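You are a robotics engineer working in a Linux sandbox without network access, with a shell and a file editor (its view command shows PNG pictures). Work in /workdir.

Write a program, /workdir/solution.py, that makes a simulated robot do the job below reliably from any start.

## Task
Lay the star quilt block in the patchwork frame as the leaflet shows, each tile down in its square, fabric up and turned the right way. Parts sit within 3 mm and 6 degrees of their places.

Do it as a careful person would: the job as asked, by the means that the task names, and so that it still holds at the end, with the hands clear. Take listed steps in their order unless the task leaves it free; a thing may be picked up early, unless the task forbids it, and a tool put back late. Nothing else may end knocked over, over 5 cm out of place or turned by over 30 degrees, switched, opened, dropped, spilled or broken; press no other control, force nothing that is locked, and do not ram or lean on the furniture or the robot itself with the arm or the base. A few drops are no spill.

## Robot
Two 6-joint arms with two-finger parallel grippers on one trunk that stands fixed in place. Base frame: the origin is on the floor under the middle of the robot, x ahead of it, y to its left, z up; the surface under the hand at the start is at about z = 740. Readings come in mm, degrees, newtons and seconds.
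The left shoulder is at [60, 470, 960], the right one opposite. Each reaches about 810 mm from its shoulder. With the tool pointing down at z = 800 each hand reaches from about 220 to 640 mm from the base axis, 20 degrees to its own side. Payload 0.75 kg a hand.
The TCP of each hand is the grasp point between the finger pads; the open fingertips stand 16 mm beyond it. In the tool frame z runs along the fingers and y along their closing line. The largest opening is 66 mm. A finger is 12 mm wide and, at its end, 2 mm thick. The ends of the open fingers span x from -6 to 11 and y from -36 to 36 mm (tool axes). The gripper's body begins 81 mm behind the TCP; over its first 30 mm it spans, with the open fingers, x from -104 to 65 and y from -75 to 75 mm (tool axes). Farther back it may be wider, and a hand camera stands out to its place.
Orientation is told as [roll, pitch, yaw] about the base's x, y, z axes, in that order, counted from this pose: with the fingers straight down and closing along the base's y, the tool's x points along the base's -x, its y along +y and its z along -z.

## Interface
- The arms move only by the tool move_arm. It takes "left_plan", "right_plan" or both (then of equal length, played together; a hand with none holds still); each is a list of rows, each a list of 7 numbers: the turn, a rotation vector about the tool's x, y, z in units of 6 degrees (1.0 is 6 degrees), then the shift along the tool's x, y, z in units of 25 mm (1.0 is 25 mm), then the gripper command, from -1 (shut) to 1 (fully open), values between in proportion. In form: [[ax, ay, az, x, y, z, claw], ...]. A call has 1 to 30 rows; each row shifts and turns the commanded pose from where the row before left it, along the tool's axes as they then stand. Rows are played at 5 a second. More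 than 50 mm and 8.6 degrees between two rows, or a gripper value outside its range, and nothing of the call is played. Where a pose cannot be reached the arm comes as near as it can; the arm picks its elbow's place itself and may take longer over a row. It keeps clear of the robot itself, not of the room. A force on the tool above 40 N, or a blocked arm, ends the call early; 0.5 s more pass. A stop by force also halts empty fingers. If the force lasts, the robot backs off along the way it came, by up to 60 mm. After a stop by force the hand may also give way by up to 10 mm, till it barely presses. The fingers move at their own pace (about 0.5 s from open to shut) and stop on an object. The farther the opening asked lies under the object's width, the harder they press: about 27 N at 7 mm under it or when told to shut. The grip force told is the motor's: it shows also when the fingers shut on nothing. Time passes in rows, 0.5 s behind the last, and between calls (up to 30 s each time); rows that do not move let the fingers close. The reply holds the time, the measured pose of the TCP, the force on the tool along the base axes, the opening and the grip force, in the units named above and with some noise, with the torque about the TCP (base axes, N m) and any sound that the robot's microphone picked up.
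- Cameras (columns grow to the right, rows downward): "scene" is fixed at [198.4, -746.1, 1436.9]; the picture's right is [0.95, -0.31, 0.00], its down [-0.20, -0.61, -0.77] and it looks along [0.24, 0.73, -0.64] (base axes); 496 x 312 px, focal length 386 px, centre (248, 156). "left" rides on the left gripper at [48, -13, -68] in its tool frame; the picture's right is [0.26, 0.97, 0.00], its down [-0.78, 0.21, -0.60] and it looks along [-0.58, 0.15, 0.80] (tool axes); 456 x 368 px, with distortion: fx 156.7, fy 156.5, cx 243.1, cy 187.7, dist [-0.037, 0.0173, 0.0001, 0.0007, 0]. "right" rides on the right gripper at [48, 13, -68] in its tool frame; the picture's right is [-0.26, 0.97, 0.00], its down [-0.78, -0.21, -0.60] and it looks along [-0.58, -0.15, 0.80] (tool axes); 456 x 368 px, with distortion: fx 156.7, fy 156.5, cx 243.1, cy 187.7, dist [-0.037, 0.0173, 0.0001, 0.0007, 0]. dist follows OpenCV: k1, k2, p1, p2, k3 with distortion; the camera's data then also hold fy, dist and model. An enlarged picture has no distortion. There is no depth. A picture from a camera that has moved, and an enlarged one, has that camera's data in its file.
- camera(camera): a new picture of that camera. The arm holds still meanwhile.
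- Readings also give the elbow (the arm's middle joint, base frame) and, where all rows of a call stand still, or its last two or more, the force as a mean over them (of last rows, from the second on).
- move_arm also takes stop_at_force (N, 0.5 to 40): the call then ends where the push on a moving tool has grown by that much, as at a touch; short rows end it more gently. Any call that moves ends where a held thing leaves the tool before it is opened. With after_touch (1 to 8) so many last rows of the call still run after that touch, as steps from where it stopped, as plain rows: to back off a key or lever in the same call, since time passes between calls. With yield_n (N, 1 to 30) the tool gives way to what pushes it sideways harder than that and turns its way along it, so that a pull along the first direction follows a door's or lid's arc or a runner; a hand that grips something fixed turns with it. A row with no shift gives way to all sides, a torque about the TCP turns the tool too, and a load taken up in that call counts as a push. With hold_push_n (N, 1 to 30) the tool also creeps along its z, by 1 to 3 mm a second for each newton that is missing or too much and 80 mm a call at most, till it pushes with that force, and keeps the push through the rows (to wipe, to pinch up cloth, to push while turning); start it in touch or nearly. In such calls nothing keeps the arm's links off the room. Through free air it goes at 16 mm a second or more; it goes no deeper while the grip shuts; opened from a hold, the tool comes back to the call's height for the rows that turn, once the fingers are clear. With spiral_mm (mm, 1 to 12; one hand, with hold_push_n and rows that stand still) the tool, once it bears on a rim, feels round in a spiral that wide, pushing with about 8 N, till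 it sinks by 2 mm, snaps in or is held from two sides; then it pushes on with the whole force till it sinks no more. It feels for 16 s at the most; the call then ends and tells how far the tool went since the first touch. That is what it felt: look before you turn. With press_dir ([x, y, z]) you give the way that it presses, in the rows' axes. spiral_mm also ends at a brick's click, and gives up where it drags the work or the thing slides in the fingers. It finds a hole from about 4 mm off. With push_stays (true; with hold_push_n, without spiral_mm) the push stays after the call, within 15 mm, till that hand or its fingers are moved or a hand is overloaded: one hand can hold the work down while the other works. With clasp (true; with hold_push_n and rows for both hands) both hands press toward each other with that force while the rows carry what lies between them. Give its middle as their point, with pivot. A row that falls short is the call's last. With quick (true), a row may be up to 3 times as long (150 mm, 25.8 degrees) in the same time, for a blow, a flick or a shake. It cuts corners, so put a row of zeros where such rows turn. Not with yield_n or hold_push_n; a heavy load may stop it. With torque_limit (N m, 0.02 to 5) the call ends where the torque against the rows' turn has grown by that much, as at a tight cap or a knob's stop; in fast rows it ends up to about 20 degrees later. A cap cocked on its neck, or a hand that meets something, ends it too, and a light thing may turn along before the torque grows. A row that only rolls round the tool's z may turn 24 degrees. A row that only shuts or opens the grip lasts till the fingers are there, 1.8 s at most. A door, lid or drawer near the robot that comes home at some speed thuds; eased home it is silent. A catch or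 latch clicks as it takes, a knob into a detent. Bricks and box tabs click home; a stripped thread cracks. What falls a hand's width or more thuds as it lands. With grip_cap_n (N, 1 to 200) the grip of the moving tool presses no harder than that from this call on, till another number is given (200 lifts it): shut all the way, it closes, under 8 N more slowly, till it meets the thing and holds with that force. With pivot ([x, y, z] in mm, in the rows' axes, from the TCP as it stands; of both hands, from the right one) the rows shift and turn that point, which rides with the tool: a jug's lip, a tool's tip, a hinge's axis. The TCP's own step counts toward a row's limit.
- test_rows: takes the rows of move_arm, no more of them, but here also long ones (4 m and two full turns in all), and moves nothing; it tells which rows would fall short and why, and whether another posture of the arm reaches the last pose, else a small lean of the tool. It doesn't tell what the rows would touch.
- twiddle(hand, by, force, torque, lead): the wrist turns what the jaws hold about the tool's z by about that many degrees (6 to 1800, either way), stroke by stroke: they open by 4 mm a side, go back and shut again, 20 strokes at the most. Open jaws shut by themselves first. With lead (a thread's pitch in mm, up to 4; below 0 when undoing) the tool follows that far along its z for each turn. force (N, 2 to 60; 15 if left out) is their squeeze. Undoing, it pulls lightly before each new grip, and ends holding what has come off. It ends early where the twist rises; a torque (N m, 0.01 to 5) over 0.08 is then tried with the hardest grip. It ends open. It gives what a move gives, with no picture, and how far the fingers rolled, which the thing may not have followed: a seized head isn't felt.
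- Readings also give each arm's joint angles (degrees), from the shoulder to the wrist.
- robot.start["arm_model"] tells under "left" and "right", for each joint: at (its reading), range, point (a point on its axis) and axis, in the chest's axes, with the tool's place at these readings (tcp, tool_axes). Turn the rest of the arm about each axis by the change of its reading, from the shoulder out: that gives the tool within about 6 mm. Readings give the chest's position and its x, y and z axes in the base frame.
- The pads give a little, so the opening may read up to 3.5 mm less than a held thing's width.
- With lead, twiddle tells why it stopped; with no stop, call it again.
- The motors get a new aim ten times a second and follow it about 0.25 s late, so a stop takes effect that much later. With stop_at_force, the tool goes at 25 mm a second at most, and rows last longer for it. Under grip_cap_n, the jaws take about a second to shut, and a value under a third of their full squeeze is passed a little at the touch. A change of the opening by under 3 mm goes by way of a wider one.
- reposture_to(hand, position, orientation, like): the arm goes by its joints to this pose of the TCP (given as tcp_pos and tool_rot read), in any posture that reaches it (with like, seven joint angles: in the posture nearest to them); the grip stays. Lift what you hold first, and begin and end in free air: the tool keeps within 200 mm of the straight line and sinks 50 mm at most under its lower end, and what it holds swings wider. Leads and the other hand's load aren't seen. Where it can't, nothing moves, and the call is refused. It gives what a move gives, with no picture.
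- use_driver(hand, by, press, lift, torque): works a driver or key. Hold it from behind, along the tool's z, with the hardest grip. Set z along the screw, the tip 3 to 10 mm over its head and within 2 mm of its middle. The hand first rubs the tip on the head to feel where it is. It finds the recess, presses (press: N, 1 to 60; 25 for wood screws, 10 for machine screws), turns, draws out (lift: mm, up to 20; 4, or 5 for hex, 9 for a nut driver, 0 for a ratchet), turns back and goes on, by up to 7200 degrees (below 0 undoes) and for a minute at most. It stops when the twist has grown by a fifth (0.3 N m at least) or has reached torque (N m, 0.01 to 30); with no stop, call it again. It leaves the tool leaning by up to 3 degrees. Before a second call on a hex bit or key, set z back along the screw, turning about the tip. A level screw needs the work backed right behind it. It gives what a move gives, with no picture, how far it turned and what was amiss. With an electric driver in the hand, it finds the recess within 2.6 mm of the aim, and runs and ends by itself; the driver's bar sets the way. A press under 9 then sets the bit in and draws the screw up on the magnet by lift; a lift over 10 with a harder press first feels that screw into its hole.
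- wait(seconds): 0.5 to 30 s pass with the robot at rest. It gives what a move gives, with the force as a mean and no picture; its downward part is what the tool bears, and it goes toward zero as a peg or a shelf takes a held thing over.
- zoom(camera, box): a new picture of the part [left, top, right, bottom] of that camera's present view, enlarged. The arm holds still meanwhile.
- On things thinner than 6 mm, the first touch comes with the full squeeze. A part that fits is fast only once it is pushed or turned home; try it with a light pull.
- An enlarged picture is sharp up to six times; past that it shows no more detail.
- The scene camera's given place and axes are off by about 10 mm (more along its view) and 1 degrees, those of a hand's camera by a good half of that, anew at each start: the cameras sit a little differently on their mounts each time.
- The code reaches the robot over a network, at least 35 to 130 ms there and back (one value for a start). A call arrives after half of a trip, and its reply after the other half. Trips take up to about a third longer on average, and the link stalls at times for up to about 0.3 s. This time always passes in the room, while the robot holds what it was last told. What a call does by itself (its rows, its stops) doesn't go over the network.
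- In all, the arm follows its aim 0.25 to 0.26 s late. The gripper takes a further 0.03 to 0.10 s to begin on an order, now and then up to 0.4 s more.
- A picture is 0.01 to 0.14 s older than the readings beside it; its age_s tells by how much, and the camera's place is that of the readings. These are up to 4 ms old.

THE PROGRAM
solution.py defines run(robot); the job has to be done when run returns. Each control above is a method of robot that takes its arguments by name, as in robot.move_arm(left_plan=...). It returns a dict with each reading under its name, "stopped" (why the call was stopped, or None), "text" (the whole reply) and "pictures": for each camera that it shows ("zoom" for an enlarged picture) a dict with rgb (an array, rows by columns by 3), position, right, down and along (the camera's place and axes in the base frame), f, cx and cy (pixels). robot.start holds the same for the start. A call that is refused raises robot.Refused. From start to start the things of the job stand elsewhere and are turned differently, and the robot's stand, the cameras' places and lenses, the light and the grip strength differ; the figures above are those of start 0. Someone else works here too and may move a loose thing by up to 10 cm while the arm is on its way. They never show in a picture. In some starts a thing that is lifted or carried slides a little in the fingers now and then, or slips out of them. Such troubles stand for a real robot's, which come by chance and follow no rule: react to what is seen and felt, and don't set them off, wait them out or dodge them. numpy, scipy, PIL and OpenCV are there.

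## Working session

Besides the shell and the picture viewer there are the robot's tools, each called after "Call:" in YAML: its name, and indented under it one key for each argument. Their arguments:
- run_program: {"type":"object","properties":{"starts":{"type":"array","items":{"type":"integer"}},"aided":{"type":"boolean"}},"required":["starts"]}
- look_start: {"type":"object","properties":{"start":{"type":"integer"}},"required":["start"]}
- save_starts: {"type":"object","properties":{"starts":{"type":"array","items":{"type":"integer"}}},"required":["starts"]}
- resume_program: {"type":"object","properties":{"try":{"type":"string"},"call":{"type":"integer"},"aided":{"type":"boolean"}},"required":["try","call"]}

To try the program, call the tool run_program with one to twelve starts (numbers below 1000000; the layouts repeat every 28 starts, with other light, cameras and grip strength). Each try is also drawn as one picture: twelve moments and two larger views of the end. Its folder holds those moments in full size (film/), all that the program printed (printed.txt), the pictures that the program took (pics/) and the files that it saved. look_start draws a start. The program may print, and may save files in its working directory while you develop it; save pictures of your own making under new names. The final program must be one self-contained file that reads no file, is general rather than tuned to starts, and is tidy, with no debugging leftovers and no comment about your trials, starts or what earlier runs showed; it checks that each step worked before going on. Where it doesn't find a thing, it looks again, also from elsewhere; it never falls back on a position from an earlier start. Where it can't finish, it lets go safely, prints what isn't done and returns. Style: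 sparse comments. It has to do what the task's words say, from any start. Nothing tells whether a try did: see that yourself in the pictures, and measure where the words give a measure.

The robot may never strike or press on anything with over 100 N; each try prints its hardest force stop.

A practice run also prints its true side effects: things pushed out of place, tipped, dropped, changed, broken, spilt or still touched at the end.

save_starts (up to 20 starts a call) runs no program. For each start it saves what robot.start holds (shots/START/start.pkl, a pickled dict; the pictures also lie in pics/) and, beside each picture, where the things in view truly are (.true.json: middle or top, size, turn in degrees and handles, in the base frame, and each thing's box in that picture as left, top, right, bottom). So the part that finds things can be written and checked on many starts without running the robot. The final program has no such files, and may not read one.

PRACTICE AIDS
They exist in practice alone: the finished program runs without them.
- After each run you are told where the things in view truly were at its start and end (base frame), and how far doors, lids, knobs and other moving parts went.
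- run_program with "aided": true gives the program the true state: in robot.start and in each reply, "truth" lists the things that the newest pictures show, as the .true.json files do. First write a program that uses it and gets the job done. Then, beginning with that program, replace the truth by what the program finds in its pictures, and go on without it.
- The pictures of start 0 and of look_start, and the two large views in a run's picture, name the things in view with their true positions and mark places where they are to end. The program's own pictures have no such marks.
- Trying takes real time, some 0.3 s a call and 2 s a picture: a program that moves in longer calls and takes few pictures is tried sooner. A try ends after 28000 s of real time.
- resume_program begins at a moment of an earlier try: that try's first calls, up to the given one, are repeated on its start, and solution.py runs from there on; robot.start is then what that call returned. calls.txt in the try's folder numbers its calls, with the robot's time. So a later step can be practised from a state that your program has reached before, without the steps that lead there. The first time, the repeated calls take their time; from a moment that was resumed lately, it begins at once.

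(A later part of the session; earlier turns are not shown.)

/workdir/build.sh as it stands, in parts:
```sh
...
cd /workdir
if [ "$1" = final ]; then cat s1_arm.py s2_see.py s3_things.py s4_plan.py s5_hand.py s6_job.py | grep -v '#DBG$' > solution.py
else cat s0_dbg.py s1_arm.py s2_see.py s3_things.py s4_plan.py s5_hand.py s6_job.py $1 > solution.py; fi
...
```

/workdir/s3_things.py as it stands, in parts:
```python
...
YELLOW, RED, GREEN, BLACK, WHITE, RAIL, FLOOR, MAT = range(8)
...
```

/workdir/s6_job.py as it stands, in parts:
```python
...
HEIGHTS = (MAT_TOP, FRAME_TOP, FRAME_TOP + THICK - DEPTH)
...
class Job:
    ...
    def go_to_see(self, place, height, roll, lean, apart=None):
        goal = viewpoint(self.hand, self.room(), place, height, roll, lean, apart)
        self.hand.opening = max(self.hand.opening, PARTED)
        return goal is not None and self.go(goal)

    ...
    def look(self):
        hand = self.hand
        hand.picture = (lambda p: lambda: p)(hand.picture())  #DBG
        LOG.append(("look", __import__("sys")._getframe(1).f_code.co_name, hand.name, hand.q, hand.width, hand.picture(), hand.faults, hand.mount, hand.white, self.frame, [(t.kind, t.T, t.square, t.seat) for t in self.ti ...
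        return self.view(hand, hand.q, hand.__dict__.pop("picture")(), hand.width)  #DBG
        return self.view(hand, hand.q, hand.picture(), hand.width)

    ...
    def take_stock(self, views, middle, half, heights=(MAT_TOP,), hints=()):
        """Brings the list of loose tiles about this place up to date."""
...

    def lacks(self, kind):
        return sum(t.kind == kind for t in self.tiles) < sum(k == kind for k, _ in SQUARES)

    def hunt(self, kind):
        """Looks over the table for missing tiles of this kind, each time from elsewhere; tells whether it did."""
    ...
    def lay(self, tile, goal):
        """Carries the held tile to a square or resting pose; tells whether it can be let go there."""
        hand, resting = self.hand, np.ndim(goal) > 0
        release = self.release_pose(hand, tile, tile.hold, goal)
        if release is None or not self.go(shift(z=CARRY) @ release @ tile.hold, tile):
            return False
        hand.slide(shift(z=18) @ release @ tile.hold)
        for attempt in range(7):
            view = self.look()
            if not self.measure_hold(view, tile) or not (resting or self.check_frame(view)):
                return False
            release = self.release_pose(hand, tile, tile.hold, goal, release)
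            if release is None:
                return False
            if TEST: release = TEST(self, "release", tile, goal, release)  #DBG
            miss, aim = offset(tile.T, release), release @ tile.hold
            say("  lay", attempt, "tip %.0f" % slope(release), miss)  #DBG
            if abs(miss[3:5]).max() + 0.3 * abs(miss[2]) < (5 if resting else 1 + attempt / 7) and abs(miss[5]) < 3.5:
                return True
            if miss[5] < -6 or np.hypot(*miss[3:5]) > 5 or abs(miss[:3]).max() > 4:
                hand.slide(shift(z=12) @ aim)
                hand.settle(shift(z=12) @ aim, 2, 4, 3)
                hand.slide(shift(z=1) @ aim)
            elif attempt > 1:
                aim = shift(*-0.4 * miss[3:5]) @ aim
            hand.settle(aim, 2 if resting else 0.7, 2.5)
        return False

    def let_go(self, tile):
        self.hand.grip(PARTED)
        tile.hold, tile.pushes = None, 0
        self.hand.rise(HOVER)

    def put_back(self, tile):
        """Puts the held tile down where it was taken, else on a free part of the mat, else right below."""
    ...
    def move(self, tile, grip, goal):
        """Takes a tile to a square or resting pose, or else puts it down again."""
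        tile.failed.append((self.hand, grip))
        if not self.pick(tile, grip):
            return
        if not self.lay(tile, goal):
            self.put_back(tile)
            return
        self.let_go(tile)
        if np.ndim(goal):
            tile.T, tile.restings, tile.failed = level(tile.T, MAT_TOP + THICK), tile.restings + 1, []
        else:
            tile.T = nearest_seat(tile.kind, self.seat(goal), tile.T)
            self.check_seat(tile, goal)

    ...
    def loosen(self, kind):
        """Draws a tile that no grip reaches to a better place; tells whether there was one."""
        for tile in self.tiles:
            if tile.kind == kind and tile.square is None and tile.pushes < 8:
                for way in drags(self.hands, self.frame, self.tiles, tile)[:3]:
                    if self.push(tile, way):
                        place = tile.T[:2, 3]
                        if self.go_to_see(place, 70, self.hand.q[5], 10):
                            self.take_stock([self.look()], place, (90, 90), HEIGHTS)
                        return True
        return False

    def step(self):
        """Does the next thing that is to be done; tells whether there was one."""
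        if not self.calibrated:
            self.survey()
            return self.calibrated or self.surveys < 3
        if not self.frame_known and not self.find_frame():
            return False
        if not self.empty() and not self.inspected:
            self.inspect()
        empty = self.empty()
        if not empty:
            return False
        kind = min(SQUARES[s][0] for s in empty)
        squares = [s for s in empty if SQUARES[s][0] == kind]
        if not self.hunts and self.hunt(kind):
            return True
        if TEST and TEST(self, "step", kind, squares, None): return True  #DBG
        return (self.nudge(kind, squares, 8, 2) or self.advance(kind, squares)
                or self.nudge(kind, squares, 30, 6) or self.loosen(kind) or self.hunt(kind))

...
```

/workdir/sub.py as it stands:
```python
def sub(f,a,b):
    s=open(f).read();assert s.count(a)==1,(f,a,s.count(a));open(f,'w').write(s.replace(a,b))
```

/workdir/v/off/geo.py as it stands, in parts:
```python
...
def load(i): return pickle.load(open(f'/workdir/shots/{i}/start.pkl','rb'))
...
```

```bash
cd /workdir && mkdir -p v/025 && cp s[0-6]_*.py solution.py v/025/; ls runs/025_start189 runs/025_start189/film; ls runs/025_start189/pics | tail -6; for r in runs/025_*; do echo $r $(wc -c < $r/printed.txt); done; cat > k2.py <<'EOF'
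import numpy as np,sys
KINDS="yrrgyrrgyrrgyrrg"
WANT=[[('g',0),('r',-90),('r',0),('g',-90)],[('r',90),('y',90),('y',0),('r',180)],[('r',0),('y',180),('y',-90),('r',-90)],[('g',90),('r',180),('r',90),('g',180)]]
for line in open(sys.argv[1]):
    st,rest=line.split(':');rows=[r.split() for r in rest.split(';')]
    k=[KINDS[i] for i,r in enumerate(rows) if r];P=np.array([r for r in rows if r],float)
    c=(P[:,:2].max(0)+P[:,:2].min(0))/2;ij=np.round(1.5-(P[:,:2]-c)/61.6).astype(int);G=(1.5-ij)*61.6
    a=(P[:,:2]-P[:,:2].mean(0))@[1,1j];b=(G-G.mean(0))@[1,1j];t=np.angle((a*b.conj()).sum())
    d=abs(a-b*np.exp(1j*t));W=[WANT[i][j] for i,j in ij];e=(P[:,2]-[w[1] for w in W]-np.degrees(t)+180)%360-180
    print(st,len({tuple(x) for x in ij}),'kinds ok',k==[w[0] for w in W],'max mm %.1f max deg %.1f frame turn %.1f'%(d.max(),abs(e).max(),np.degrees(t)))
EOF
cat > e025.txt <<'EOF'
168:512 1 91;390 -61 90;513 -121 -180;574 -121 -90;451 2 -179;452 -120 -90;573 2 -89;573 63 0;512 -60 0;451 63 0;574 -59 0;389 62 91;452 -60 -90;389 1 -180;512 63 91;390 -121 -179
169:501 -10 -91;501 -72 -90;439 -11 90;624 -72 -90;562 51 90;562 -72 180;440 51 180;624 111 0;563 -10 0;502 112 0;624 -11 0;441 112 90;501 51 180;563 111 90;624 50 -90;440 -72 180
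170:401 1 -179;463 -121 180;401 -121 -90;340 -121 -180;462 0 90;340 -60 90;463 62 90;524 62 0;462 -61 0;524 2 -90;524 -60 0;340 62 90;402 -60 -90;401 62 0;340 0 180;524 -121 -90
175:401 88 -90;524 149 -90;461 27 180;522 27 -90;461 150 90;339 150 -180;340 89 90;340 211 90;461 88 0;523 88 0;400 27 -90;523 211 0;400 150 180;462 210 90;401 211 0;339 28 180
176:562 50 90;501 -71 -90;623 -10 0;440 -72 180;501 50 -180;440 -11 90;501 112 0;623 112 0;502 -11 -90;623 51 -90;563 -72 180;439 112 90;562 -10 0;562 112 90;439 51 -180;624 -72 -90
182:563 1 90;441 -60 90;501 -122 -89;440 -122 -180;501 1 180;623 -60 0;501 62 0;623 62 0;563 -60 0;624 1 -90;563 -122 180;440 62 90;502 -60 -90;562 62 90;440 1 180;624 -121 -90
185:562 49 90;561 -73 180;439 -12 90;622 -74 -90;500 50 180;623 -12 0;623 48 -90;623 111 0;500 -12 -90;501 111 0;500 -73 -91;440 111 89;562 -12 0;562 111 90;439 50 -180;439 -72 180
187:561 1 90;439 -60 90;500 -121 -90;438 -121 180;500 2 180;561 -122 180;622 1 -90;622 63 0;561 -60 0;438 2 179;622 -60 0;439 63 90;500 -60 -90;561 63 90;500 63 0;622 -121 -90
189:561 52 90;439 -10 90;562 -71 -179;623 -70 -90;500 51 -180;623 -9 0;439 51 -180;622 113 0;561 -9 0;623 52 -90;;438 112 90;500 -10 -89;500 112 1;561 113 91;439 -72 -180
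191:567 47 89;503 -73 -91;443 -11 89;445 111 89;506 48 179;626 -14 -1;507 109 -1;629 108 -1;565 -13 -1;628 47 -91;564 -75 178;441 -72 179;505 -12 -91;568 109 88;444 51 179;625 -76 -91
193:463 149 89;401 211 -1;462 27 180;522 26 -90;401 150 179;340 151 180;340 89 89;524 210 0;462 88 0;523 88 0;400 28 -90;341 212 90;401 89 -91;462 211 89;523 149 -91;339 28 180
194:401 51 -180;339 51 -180;401 -72 -90;524 -71 -90;462 51 90;463 -71 180;523 51 -90;523 113 0;401 -10 -90;462 112 90;524 -10 0;339 111 90;462 -10 0;401 112 0;340 -11 90;340 -72 -180
EOF
python3 k2.py e025.txt
```

```text
runs/025_start189:
calls.txt
film
film.png
pics
printed.txt
solution.py

runs/025_start189/film:
00_0s.png
01_47s.png
02_74s.png
03_131s.png
04_167s.png
05_244s.png
06_308s.png
07_436s.png
08_543s.png
09_753s.png
10_881s.png
11_1025s.png
567_right.json
567_right.png
569_right.json
569_right.png
572_right.json
572_right.png
runs/025_start168 0
runs/025_start169 0
runs/025_start170 0
runs/025_start175 0
runs/025_start176 0
runs/025_start182 0
runs/025_start185 0
runs/025_start187 0
runs/025_start189 0
runs/025_start191 0
runs/025_start193 0
runs/025_start194 0
168 16 kinds ok True max mm 1.8 max deg 0.7 frame turn 0.3
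169 16 kinds ok True max mm 1.3 max deg 0.8 frame turn -0.2
170 16 kinds ok True max mm 1.4 max deg 0.9 frame turn 0.1
175 16 kinds ok True max mm 1.5 max deg 0.2 frame turn -0.2
176 16 kinds ok True max mm 1.4 max deg 0.2 frame turn 0.2
182 16 kinds ok True max mm 1.6 max deg 0.9 frame turn 0.1
185 16 kinds ok True max mm 1.4 max deg 0.7 frame turn -0.3
187 16 kinds ok True max mm 1.1 max deg 0.9 frame turn -0.1
189 15 kinds ok True max mm 1.2 max deg 0.7 frame turn 0.3
191 16 kinds ok True max mm 1.8 max deg 0.8 frame turn -1.2
193 16 kinds ok True max mm 1.2 max deg 0.5 frame turn -0.5
194 16 kinds ok True max mm 1.3 max deg 0.3 frame turn 0.3
```

View /workdir/runs/025_start189/film.png

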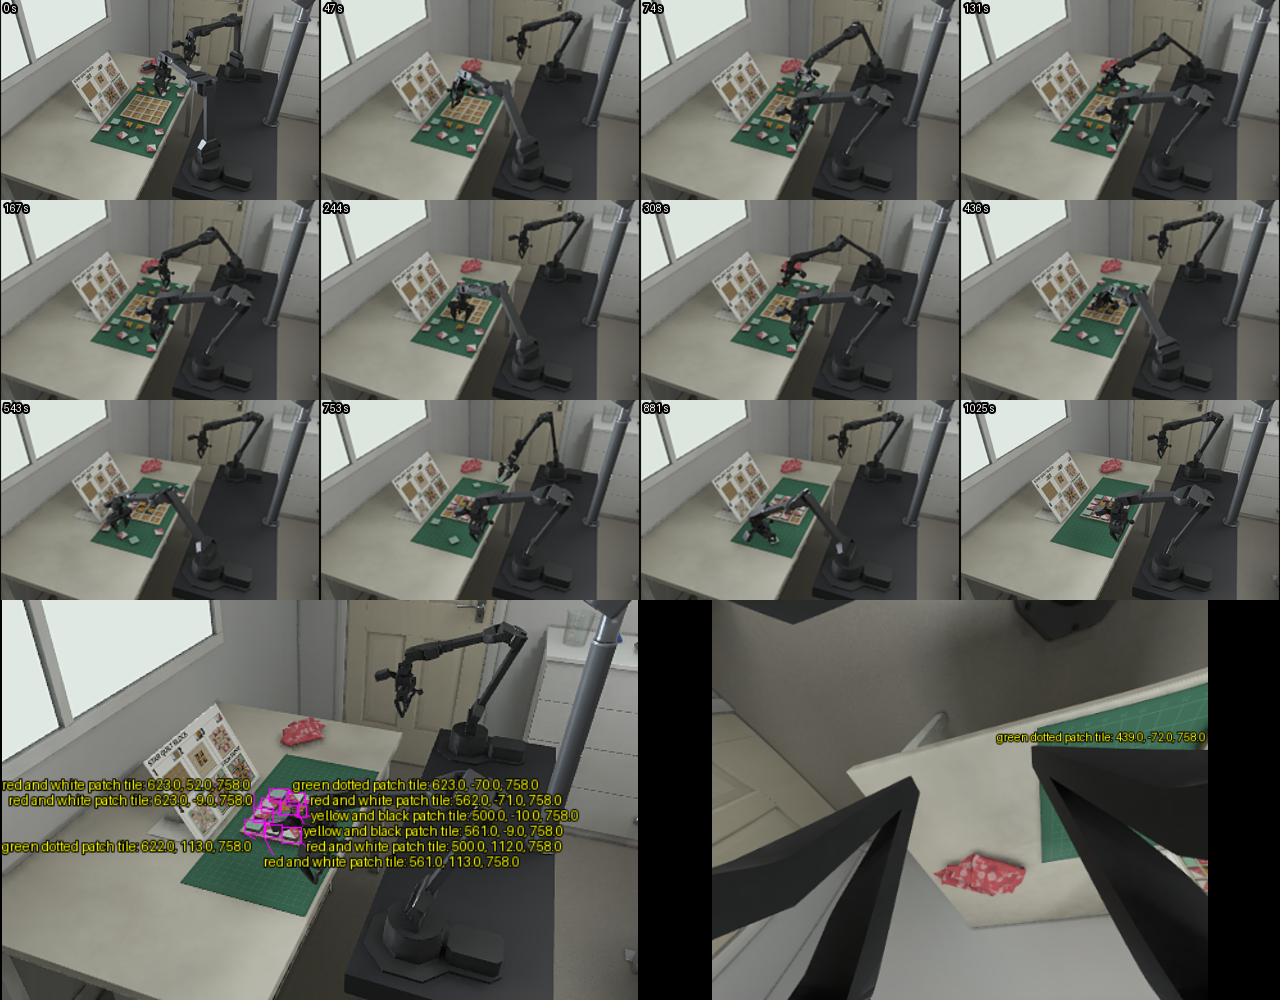

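```bash
cd /workdir && python3 - <<'EOF'
import cv2,glob,numpy as np,json
f=sorted(glob.glob('runs/025_start189/pics/*.png'));print(len(f),f[-4:])
cv2.imwrite('v/k3.png',np.hstack([cv2.resize(cv2.imread(x),None,fx=1.4,fy=1.4,interpolation=cv2.INTER_CUBIC) for x in f[-3:]]))
j=json.load(open(f[-1].replace('.png','.json')));print({k:(v if len(str(v))<80 else '...') for k,v in j.items()})
EOF
for r in runs/025_*; do echo $r $(ls $r/pics/*.png | wc -l) $(grep -c camera $r/calls.txt) $(grep -c reposture $r/calls.txt); done; sed -n 60,70p runs/025_start189/calls.txt
```

```text
121 ['runs/025_start189/pics/564_left.png', 'runs/025_start189/pics/567_right.png', 'runs/025_start189/pics/569_right.png', 'runs/025_start189/pics/572_right.png']
{'position': [535.1, -27.8, 909.6], 'right': [0.9529, -0.2651, -0.1472], 'down': [-0.2169, -0.9353, 0.2797], 'along': [-0.2118, -0.2346, -0.9487], 'f': 156.7, 'cx': 243.1, 'cy': 187.7, 'fy': 156.5, 'dist': [-0.037, 0.0173, 0.0001, 0.0007, 0], 'model': 'radial', 'age_s': 0.035}
runs/025_start168 117 114 2
runs/025_start169 116 113 2
runs/025_start170 127 124 2
runs/025_start175 115 112 2
runs/025_start176 118 115 2
runs/025_start182 115 112 2
runs/025_start185 149 146 3
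runs/025_start187 118 115 2
runs/025_start189 121 118 2
runs/025_start191 122 119 2
runs/025_start193 114 111 2
runs/025_start194 118 115 2
60 143.5 s move_arm
61 146.4 s move_arm
62 148.2 s move_arm
63 148.3 s camera
64 150.2 s move_arm
65 152.1 s move_arm
66 153.5 s move_arm
67 153.6 s camera
68 155.1 s move_arm
69 156.9 s move_arm
70 157.0 s camera
```

View /workdir/v/k3.png

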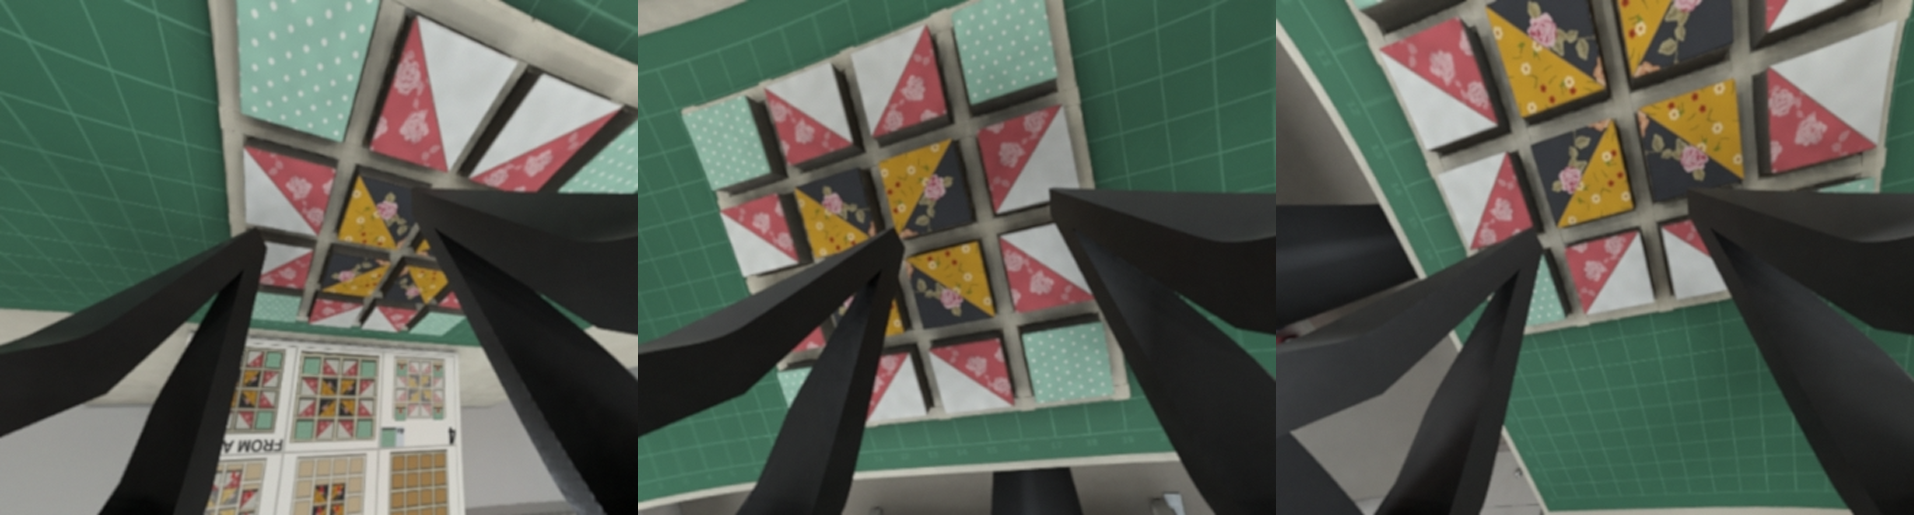

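```bash
cd /workdir && grep -n -B14 -A22 "reposture" runs/025_start185/calls.txt | tail -38 | awk '{printf "%s %s | ", $1,$4}'; echo; ls runs/025_start185/pics/*.png | sed 's/.*\///;s/.png//' | tr '\n' ' '
```

```text
--  | 497-497 move_arm | 498-498 move_arm | 499-499 camera | 500-500 move_arm | 501-501 camera | 502-502 move_arm | 503-503 move_arm | 504-504 camera | 505-505 move_arm | 506-506 move_arm | 507-507 move_arm | 508-508 move_arm | 509-509 move_arm | 510-510 move_arm | 511:511 reposture_to | 512-512 move_arm | 513-513 camera | 514-514 move_arm | 515-515 camera | 516-516 move_arm | 517-517 move_arm | 518-518 camera | 519-519 move_arm | 520-520 move_arm | 521-521 move_arm | 522-522 move_arm | 523-523 move_arm | 524-524 move_arm | 525-525 move_arm | 526-526 move_arm | 527-527 move_arm | 528-528 camera | 529-529 move_arm | 530-530 move_arm | 531-531 move_arm | 532-532 camera | 533-533 move_arm | 
000_left 000_right 000_scene 005_left 007_left 010_left 012_left 015_left 018_left 020_left 023_left 025_left 028_left 030_left 033_left 037_right 040_right 043_right 045_right 048_right 051_right 053_right 056_right 059_right 062_right 064_right 067_right 071_right 082_right 085_right 090_right 093_right 097_right 102_right 106_right 121_right 131_right 134_right 139_right 143_right 146_right 150_right 154_right 168_right 182_right 185_right 191_right 194_right 198_right 201_right 207_right 218_right 231_right 235_right 241_right 251_right 260_right 265_right 268_right 270_right 274_left 282_left 288_left 291_left 294_left 297_left 306_left 309_left 312_left 314_left 318_right 327_right 337_right 340_right 343_right 345_right 347_right 349_right 352_right 362_right 367_right 372_right 374_right 379_left 387_left 391_left 394_left 397_left 400_left 411_left 415_left 419_left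 421_left 425_right 436_right 446_right 450_right 452_right 456_right 471_right 484_right 490_right 492_right 496_right 515_right 523_right 526_right 528_right 533_left 542_left 548_left 551_left 553_left 556_left 565_left 568_left 571_left 581_left 585_left 588_left 590_left 592_left 596_right 612_right 621_right 625_right 628_right 630_right 635_left 642_left 645_left 648_left 650_left 655_right 666_right 676_right 680_right 682_right 686_left 693_left 696_left 699_left 702_left 704_left 706_left 709_left 712_right 714_right 717_right 
```

```bash
cd /workdir && cat > k3.py <<'EOF'
import cv2,glob,numpy as np,sys
r,a,b=sys.argv[1],int(sys.argv[2]),int(sys.argv[3])
f=sorted(glob.glob(f'runs/{r}/pics/*.png'))[3:]
c=[l.split() for l in open(f'runs/{r}/calls.txt') if 'camera' in l]
ims=[]
for x,l in zip(f,c):
    if a<=int(l[0])<=b:
        im=cv2.resize(cv2.imread(x),None,fx=.7,fy=.7,interpolation=cv2.INTER_AREA);cv2.putText(im,f'{l[0]} {l[1]}s {x.split("_")[-1][0]}',(4,16),0,.55,(0,255,255),2);ims.append(im)
ims+=[ims[0]*0]*(-len(ims)%6)
cv2.imwrite('v/k3.png',np.vstack([np.hstack(ims[i:i+6]) for i in range(0,len(ims),6)]))
EOF
python3 k3.py 025_start185 470 545; sed -n 498,520p runs/025_start185/calls.txt | tr '\n' '|'
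```

```text
498 959.2 s move_arm|499 959.4 s camera|500 961.9 s move_arm|501 962.0 s camera|502 966.0 s move_arm|503 967.9 s move_arm|504 968.0 s camera|505 970.3 s move_arm|506 972.2 s move_arm|507 973.6 s move_arm|508 975.5 s move_arm|509 978.4 s move_arm|510 980.2 s move_arm|511 981.1 s reposture_to|512 983.5 s move_arm|513 983.6 s camera|514 986.8 s move_arm|515 986.9 s camera|516 991.4 s move_arm|517 993.2 s move_arm|518 993.4 s camera|519 995.5 s move_arm|520 997.4 s move_arm|
```

View /workdir/v/k3.png

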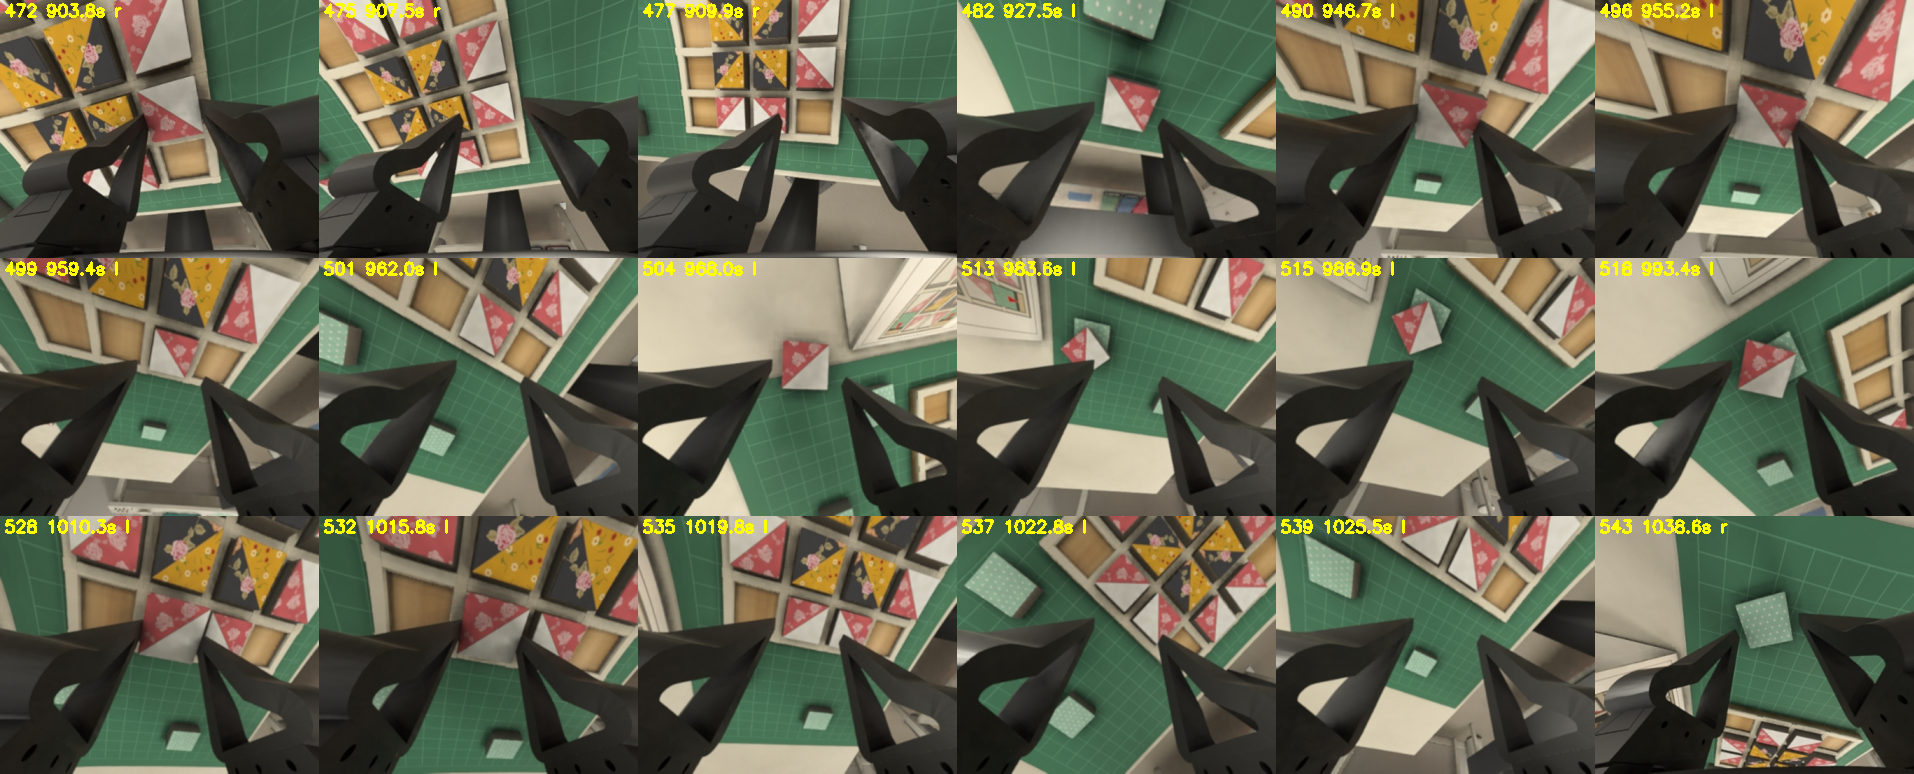

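```bash
cd /workdir && sed -i 's/fx=.7,fy=.7/fx=.44,fy=.44/;s/%6/%10/;s/i+6/i+10/;s/len(ims),6/len(ims),10/;s/,0,.55,(0,255,255),2/,0,.42,(0,255,255),1/' k3.py && python3 k3.py 025_start185 60 470 && cp v/k3.png v/k4.png && python3 k3.py 025_start191 60 530
```

```text
(no output)
```

View /workdir/v/k4.png

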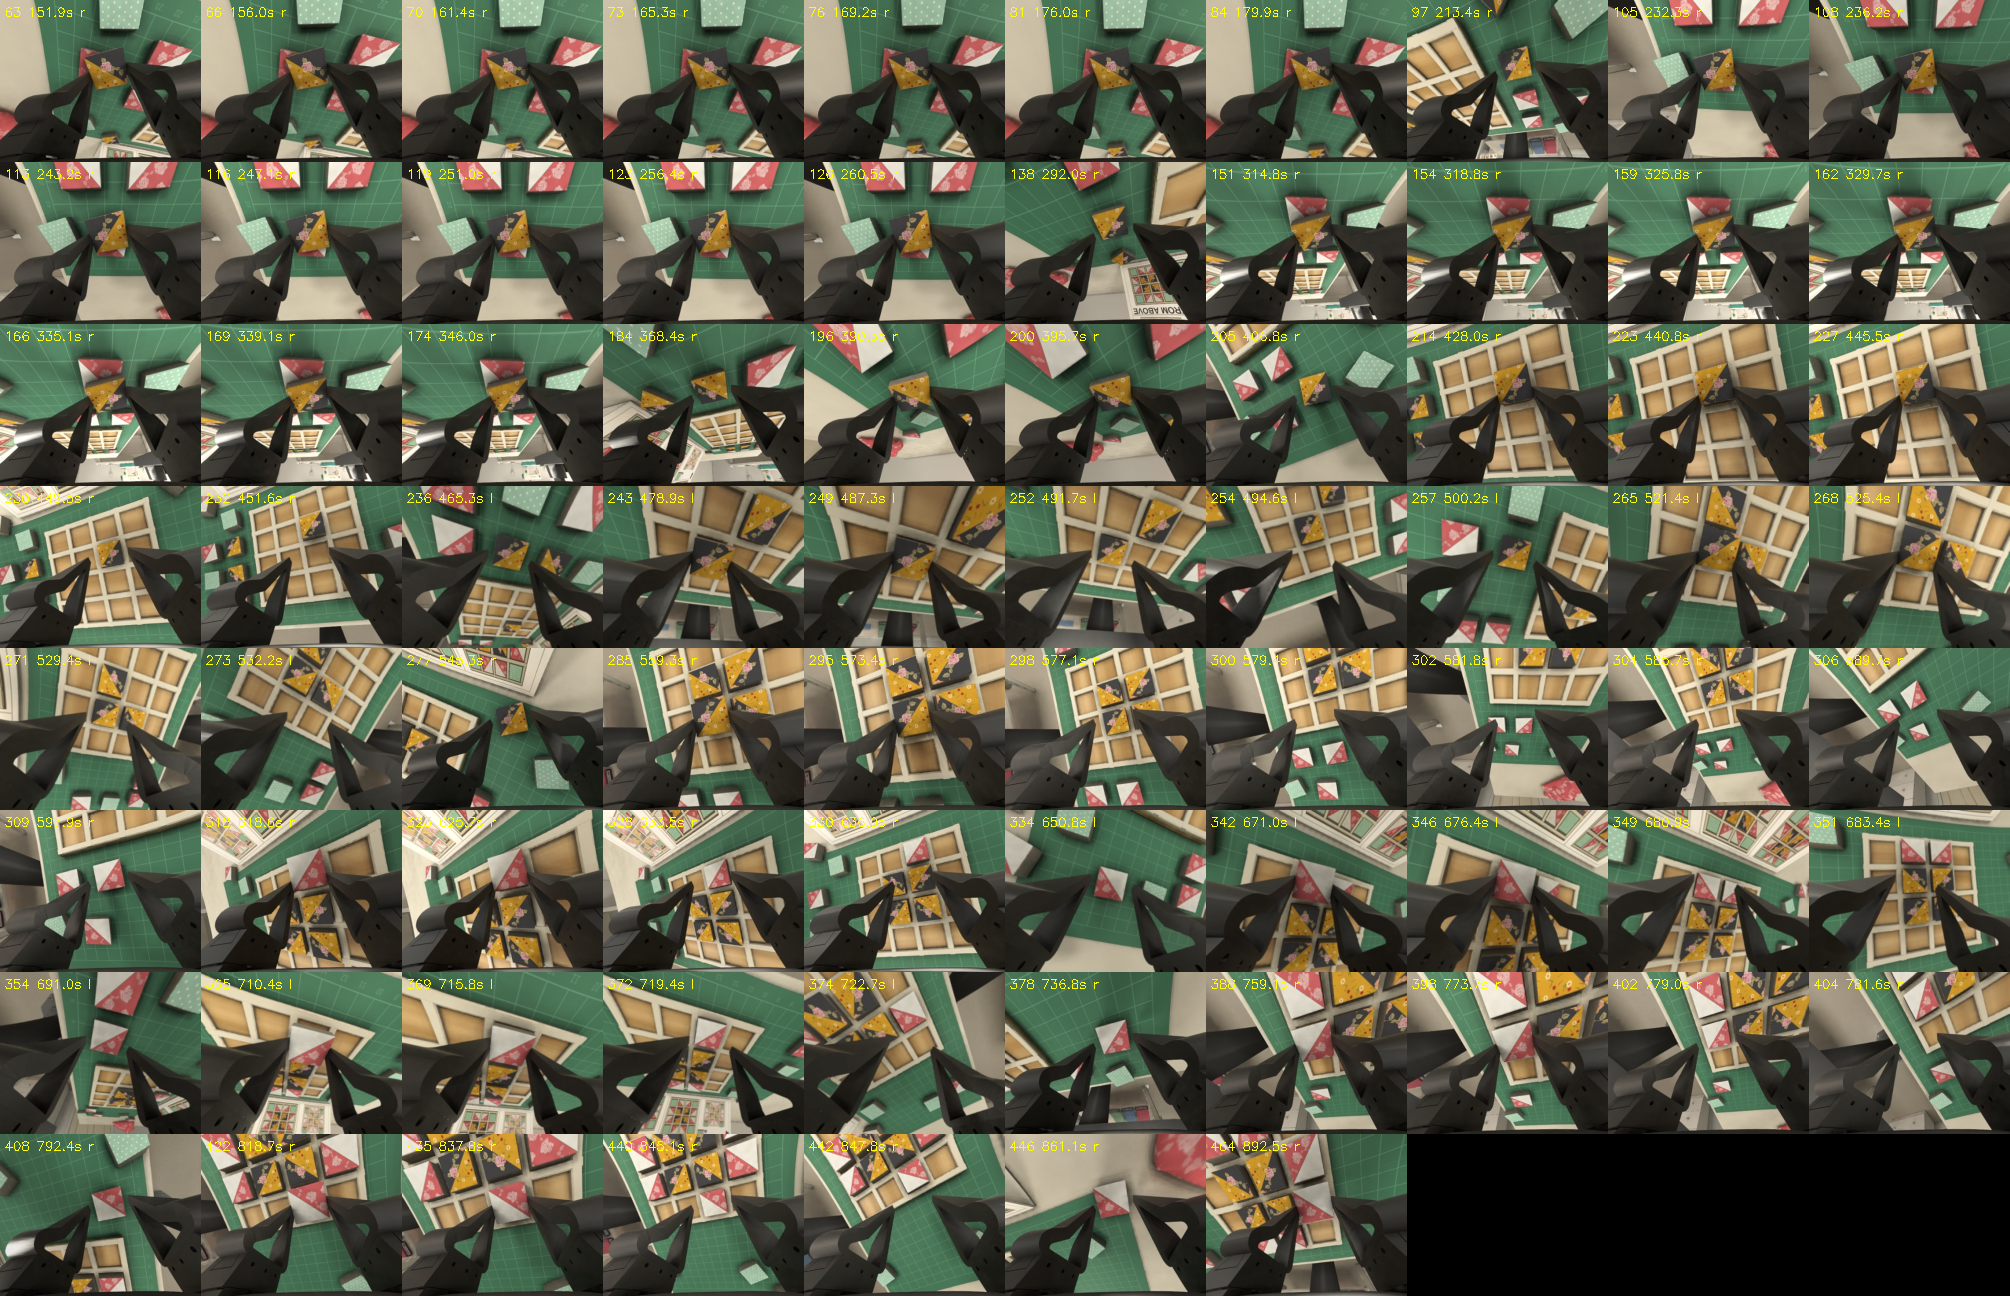

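View /workdir/v/k3.png

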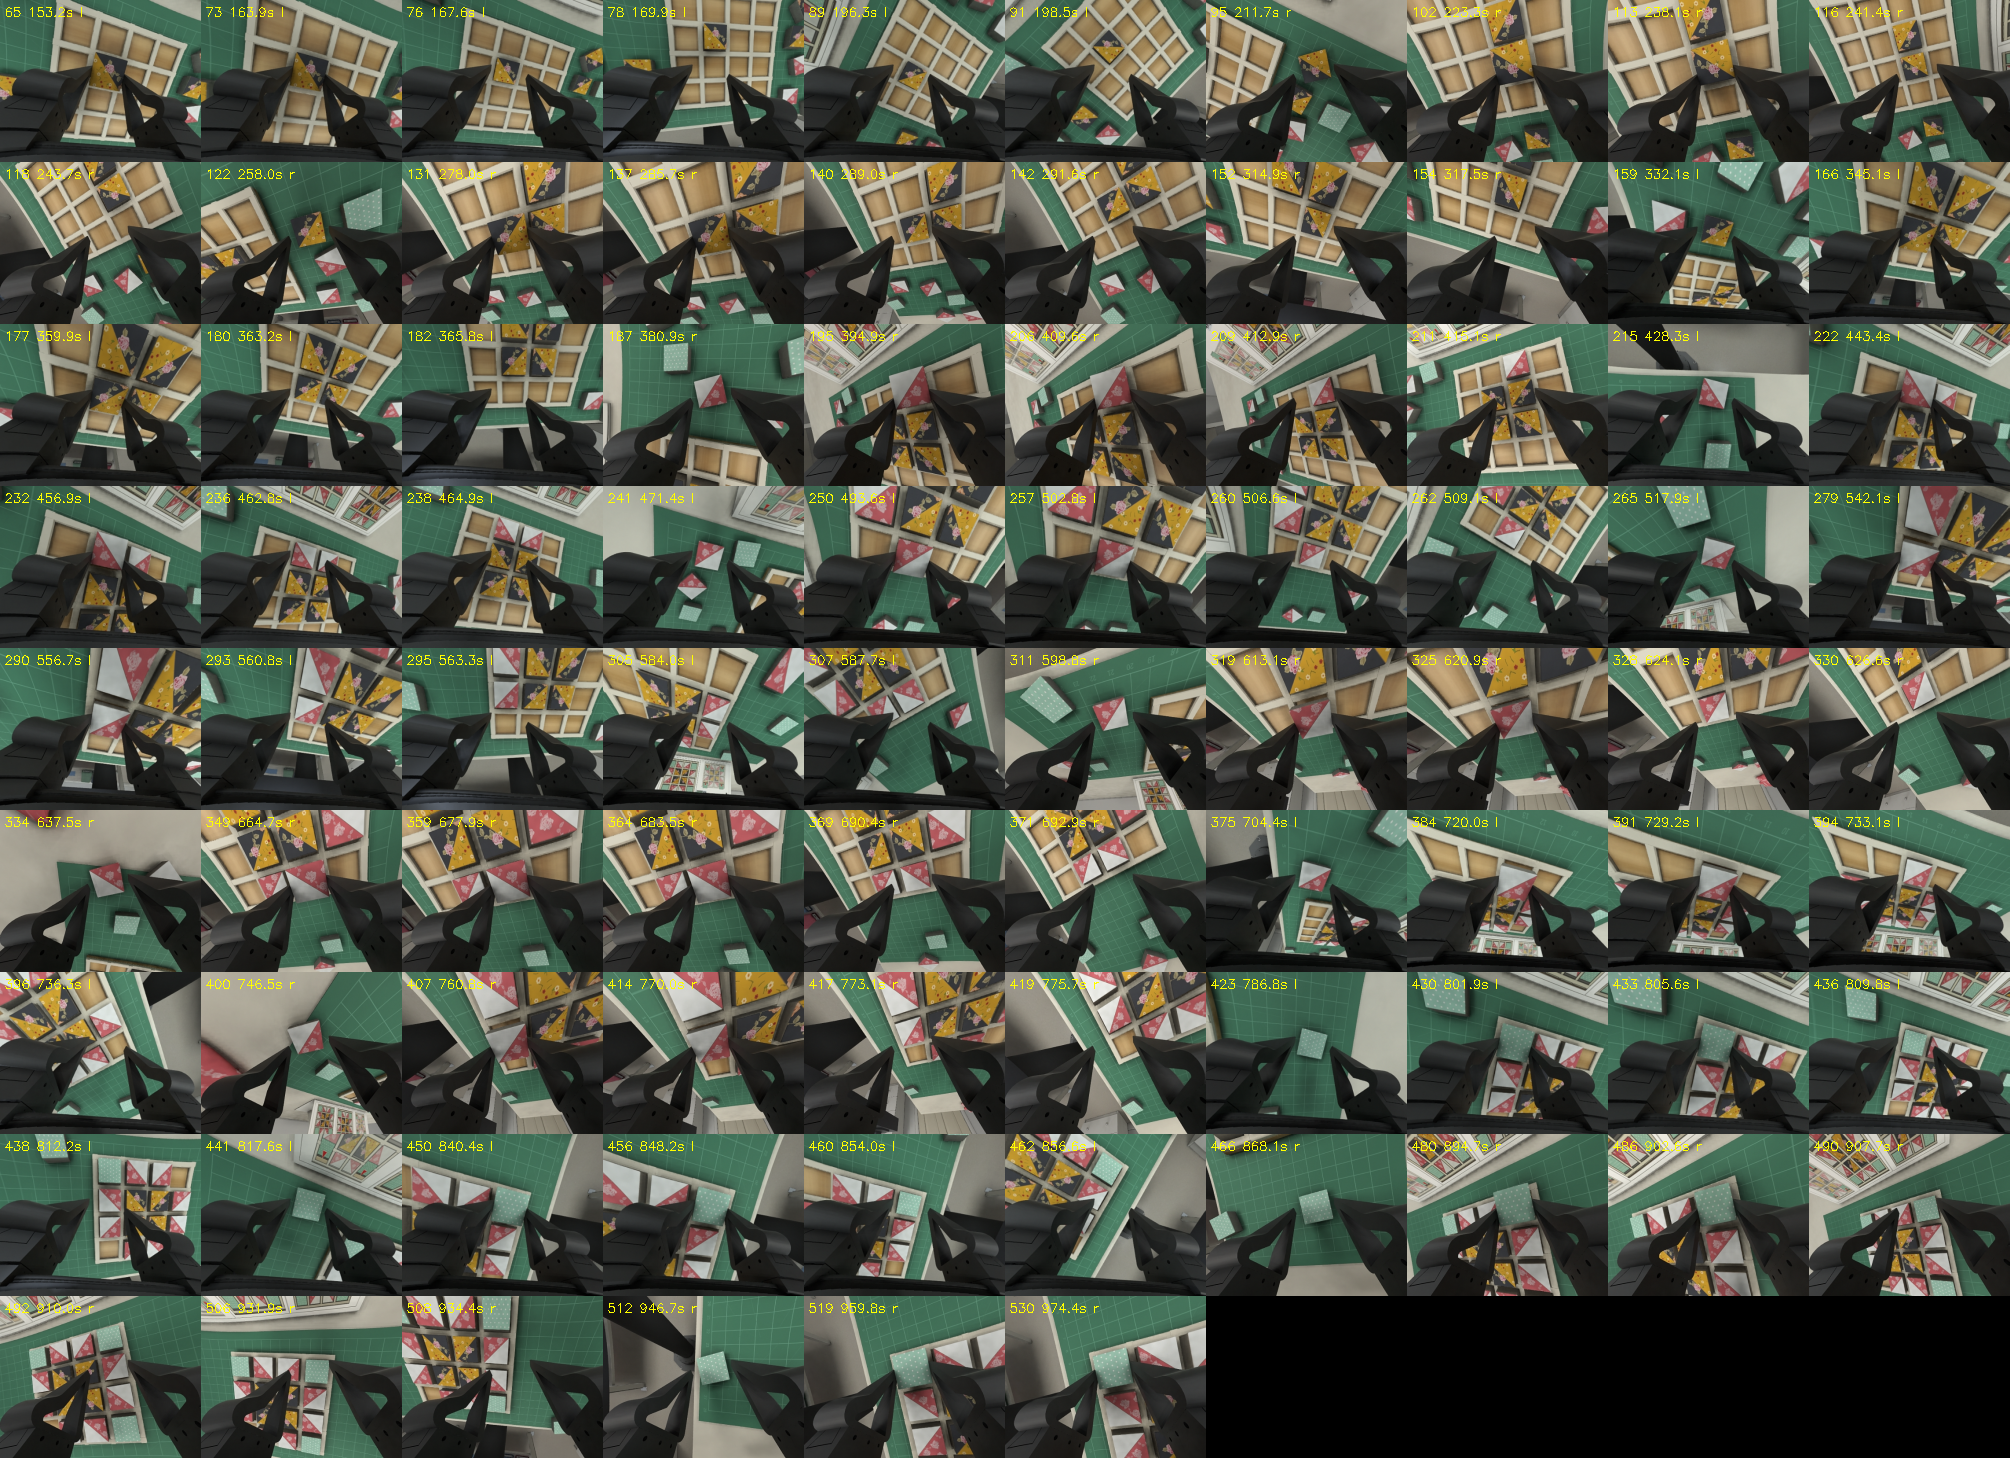

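```bash
cd /workdir && python3 - <<'EOF'
from sub import sub
f='s6_job.py'
sub(f,'''        if not self.hunts and self.hunt(kind):
''','''        if not self.hunts and any(self.hunt(k) for k in (YELLOW, RED, GREEN)):
''')
sub(f,'''    def lacks(self, kind):
''','''    def look_over(self, place):
        if self.go_to_see(place, 70, self.hand.q[5], 10):
            self.take_stock([self.look()], place, (90, 90), HEIGHTS)

    def lacks(self, kind):
''')
sub(f,'''                        place = tile.T[:2, 3]
                        if self.go_to_see(place, 70, self.hand.q[5], 10):
                            self.take_stock([self.look()], place, (90, 90), HEIGHTS)
''','''                        self.look_over(tile.T[:2, 3])
''')
sub(f,'''            self.put_back(tile)
            return
        self.let_go(tile)
''','''            self.put_back(tile)
            if np.ndim(goal):
                self.look_over(goal[:2, 3])
            return
        self.let_go(tile)
''')
sub(f,'for attempt in range(7):','for attempt in range(3 if resting else 7):')
EOF
./build.sh
```

```text
(no output)
```

Call:
run_program:
  starts: [185,191]

```text
start 185: the program ran to its end; ended at 949 s after 478 calls; force stops 0; side effects: none; picture: runs/026_start185/film.png
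truly, at the start (base frame, mm): yellow and black patch tile middle [575.0, 210.0, 750.0], turned -180.0 degrees; red and white patch tile middle [415.0, -170.0, 750.0], turned 1.0 degrees; red and white patch tile middle [453.0, -269.0, 750.0], turned 0.0 degrees; green dotted patch tile middle [372.0, -255.0, 750.0], turned 15.0 degrees; yellow and black patch tile middle [495.0, 210.0, 750.0], turned -90.0 degrees; red and white patch tile middle [495.0, -170.0, 750.0], turned 93.0 degrees; red and white patch tile middle [575.0, 292.0, 750.0], turned -176.0 degrees; green dotted patch tile middle [495.0, 292.0, 750.0], turned 88.0 degrees; yellow and black patch tile middle [678.0, -171.0, 750.0], turned -145.0 degrees; red and white patch tile middle [415.0, 273.0, 750.0], turned 89.0 degrees; red and white patch tile middle [695.0, -340.0, 750.0], turned -96.0 degrees; green dotted patch tile middle [655.0, 210.0, 750.0], turned 92.0 degrees; yellow and black patch tile middle [575.0, -170.0, 750.0], turned 177.0 degrees; red and white patch tile middle [722.0, 291.0, 750.0], turned 165.0 degrees; red and white patch tile middle [415.0, 210.0, 750.0], turned 87.0 degrees; green dotted patch tile middle [621.0, -265.0, 750.0], turned 28.0 degrees
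truly, at the end (base frame, mm): yellow and black patch tile middle [562.0, 51.0, 758.0], turned 90.0 degrees; red and white patch tile middle [440.0, -11.0, 758.0], turned 90.0 degrees; red and white patch tile middle [562.0, -72.0, 758.0], turned -180.0 degrees; green dotted patch tile middle [623.0, -72.0, 758.0], turned -90.0 degrees; yellow and black patch tile middle [501.0, 50.0, 758.0], turned -180.0 degrees; red and white patch tile middle [624.0, -10.0, 758.0], turned 0.0 degrees; red and white patch tile middle [440.0, 51.0, 758.0], turned -180.0 degrees; green dotted patch tile middle [624.0, 111.0, 758.0], turned 0.0 degrees; yellow and black patch tile middle [501.0, -11.0, 758.0], turned -90.0 degrees; red and white patch tile middle [624.0, 50.0, 758.0], turned -90.0 degrees; red and white patch tile middle [502.0, -71.0, 758.0], turned -90.0 degrees; green dotted patch tile middle [440.0, 112.0, 758.0], turned 90.0 degrees; yellow and black patch tile middle [562.0, -10.0, 758.0], turned -1.0 degrees; red and white patch tile middle [562.0, 112.0, 758.0], turned 90.0 degrees; red and white patch tile middle [501.0, 111.0, 758.0], turned -1.0 degrees; green dotted patch tile middle [440.0, -72.0, 758.0], turned 180.0 degrees

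start 191: the program ran to its end; ended at 957 s after 507 calls; force stops 0; side effects: none; picture: runs/026_start191/film.png
truly, at the start (base frame, mm): yellow and black patch tile middle [566.0, 200.0, 750.0], turned 22.0 degrees; red and white patch tile middle [415.0, -170.0, 750.0], turned 1.0 degrees; red and white patch tile middle [536.0, -345.0, 750.0], turned -129.0 degrees; green dotted patch tile middle [373.0, -255.0, 750.0], turned 105.0 degrees; yellow and black patch tile middle [495.0, 210.0, 750.0], turned -90.0 degrees; red and white patch tile middle [506.0, -194.0, 750.0], turned -73.0 degrees; red and white patch tile middle [582.0, 314.0, 750.0], turned 142.0 degrees; green dotted patch tile middle [503.0, 307.0, 750.0], turned 170.0 degrees; yellow and black patch tile middle [646.0, -176.0, 750.0], turned -51.0 degrees; red and white patch tile middle [385.0, 304.0, 750.0], turned 76.0 degrees; red and white patch tile middle [623.0, -338.0, 750.0], turned 20.0 degrees; green dotted patch tile middle [675.0, 220.0, 750.0], turned -84.0 degrees; yellow and black patch tile middle [575.0, -170.0, 750.0], turned 177.0 degrees; red and white patch tile middle [655.0, 292.0, 750.0], turned 180.0 degrees; red and white patch tile middle [415.0, 210.0, 750.0], turned 87.0 degrees; green dotted patch tile middle [575.0, -252.0, 750.0], turned 3.0 degrees
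truly, at the end (base frame, mm): yellow and black patch tile middle [563.0, 50.0, 758.0], turned 90.0 degrees; red and white patch tile middle [563.0, -72.0, 758.0], turned 180.0 degrees; red and white patch tile middle [502.0, -71.0, 758.0], turned -90.0 degrees; green dotted patch tile middle [440.0, -72.0, 758.0], turned 180.0 degrees; yellow and black patch tile middle [501.0, 50.0, 758.0], turned 180.0 degrees; red and white patch tile middle [624.0, -11.0, 758.0], turned 0.0 degrees; red and white patch tile middle [501.0, 112.0, 758.0], turned 0.0 degrees; green dotted patch tile middle [624.0, 112.0, 758.0], turned 0.0 degrees; yellow and black patch tile middle [563.0, -11.0, 758.0], turned 0.0 degrees; red and white patch tile middle [624.0, 51.0, 758.0], turned -90.0 degrees; red and white patch tile middle [440.0, -10.0, 758.0], turned 90.0 degrees; green dotted patch tile middle [440.0, 112.0, 758.0], turned 89.0 degrees; yellow and black patch tile middle [501.0, -10.0, 758.0], turned -90.0 degrees; red and white patch tile middle [563.0, 112.0, 758.0], turned 90.0 degrees; red and white patch tile middle [440.0, 51.0, 758.0], turned 180.0 degrees; green dotted patch tile middle [624.0, -72.0, 758.0], turned -90.0 degrees
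```

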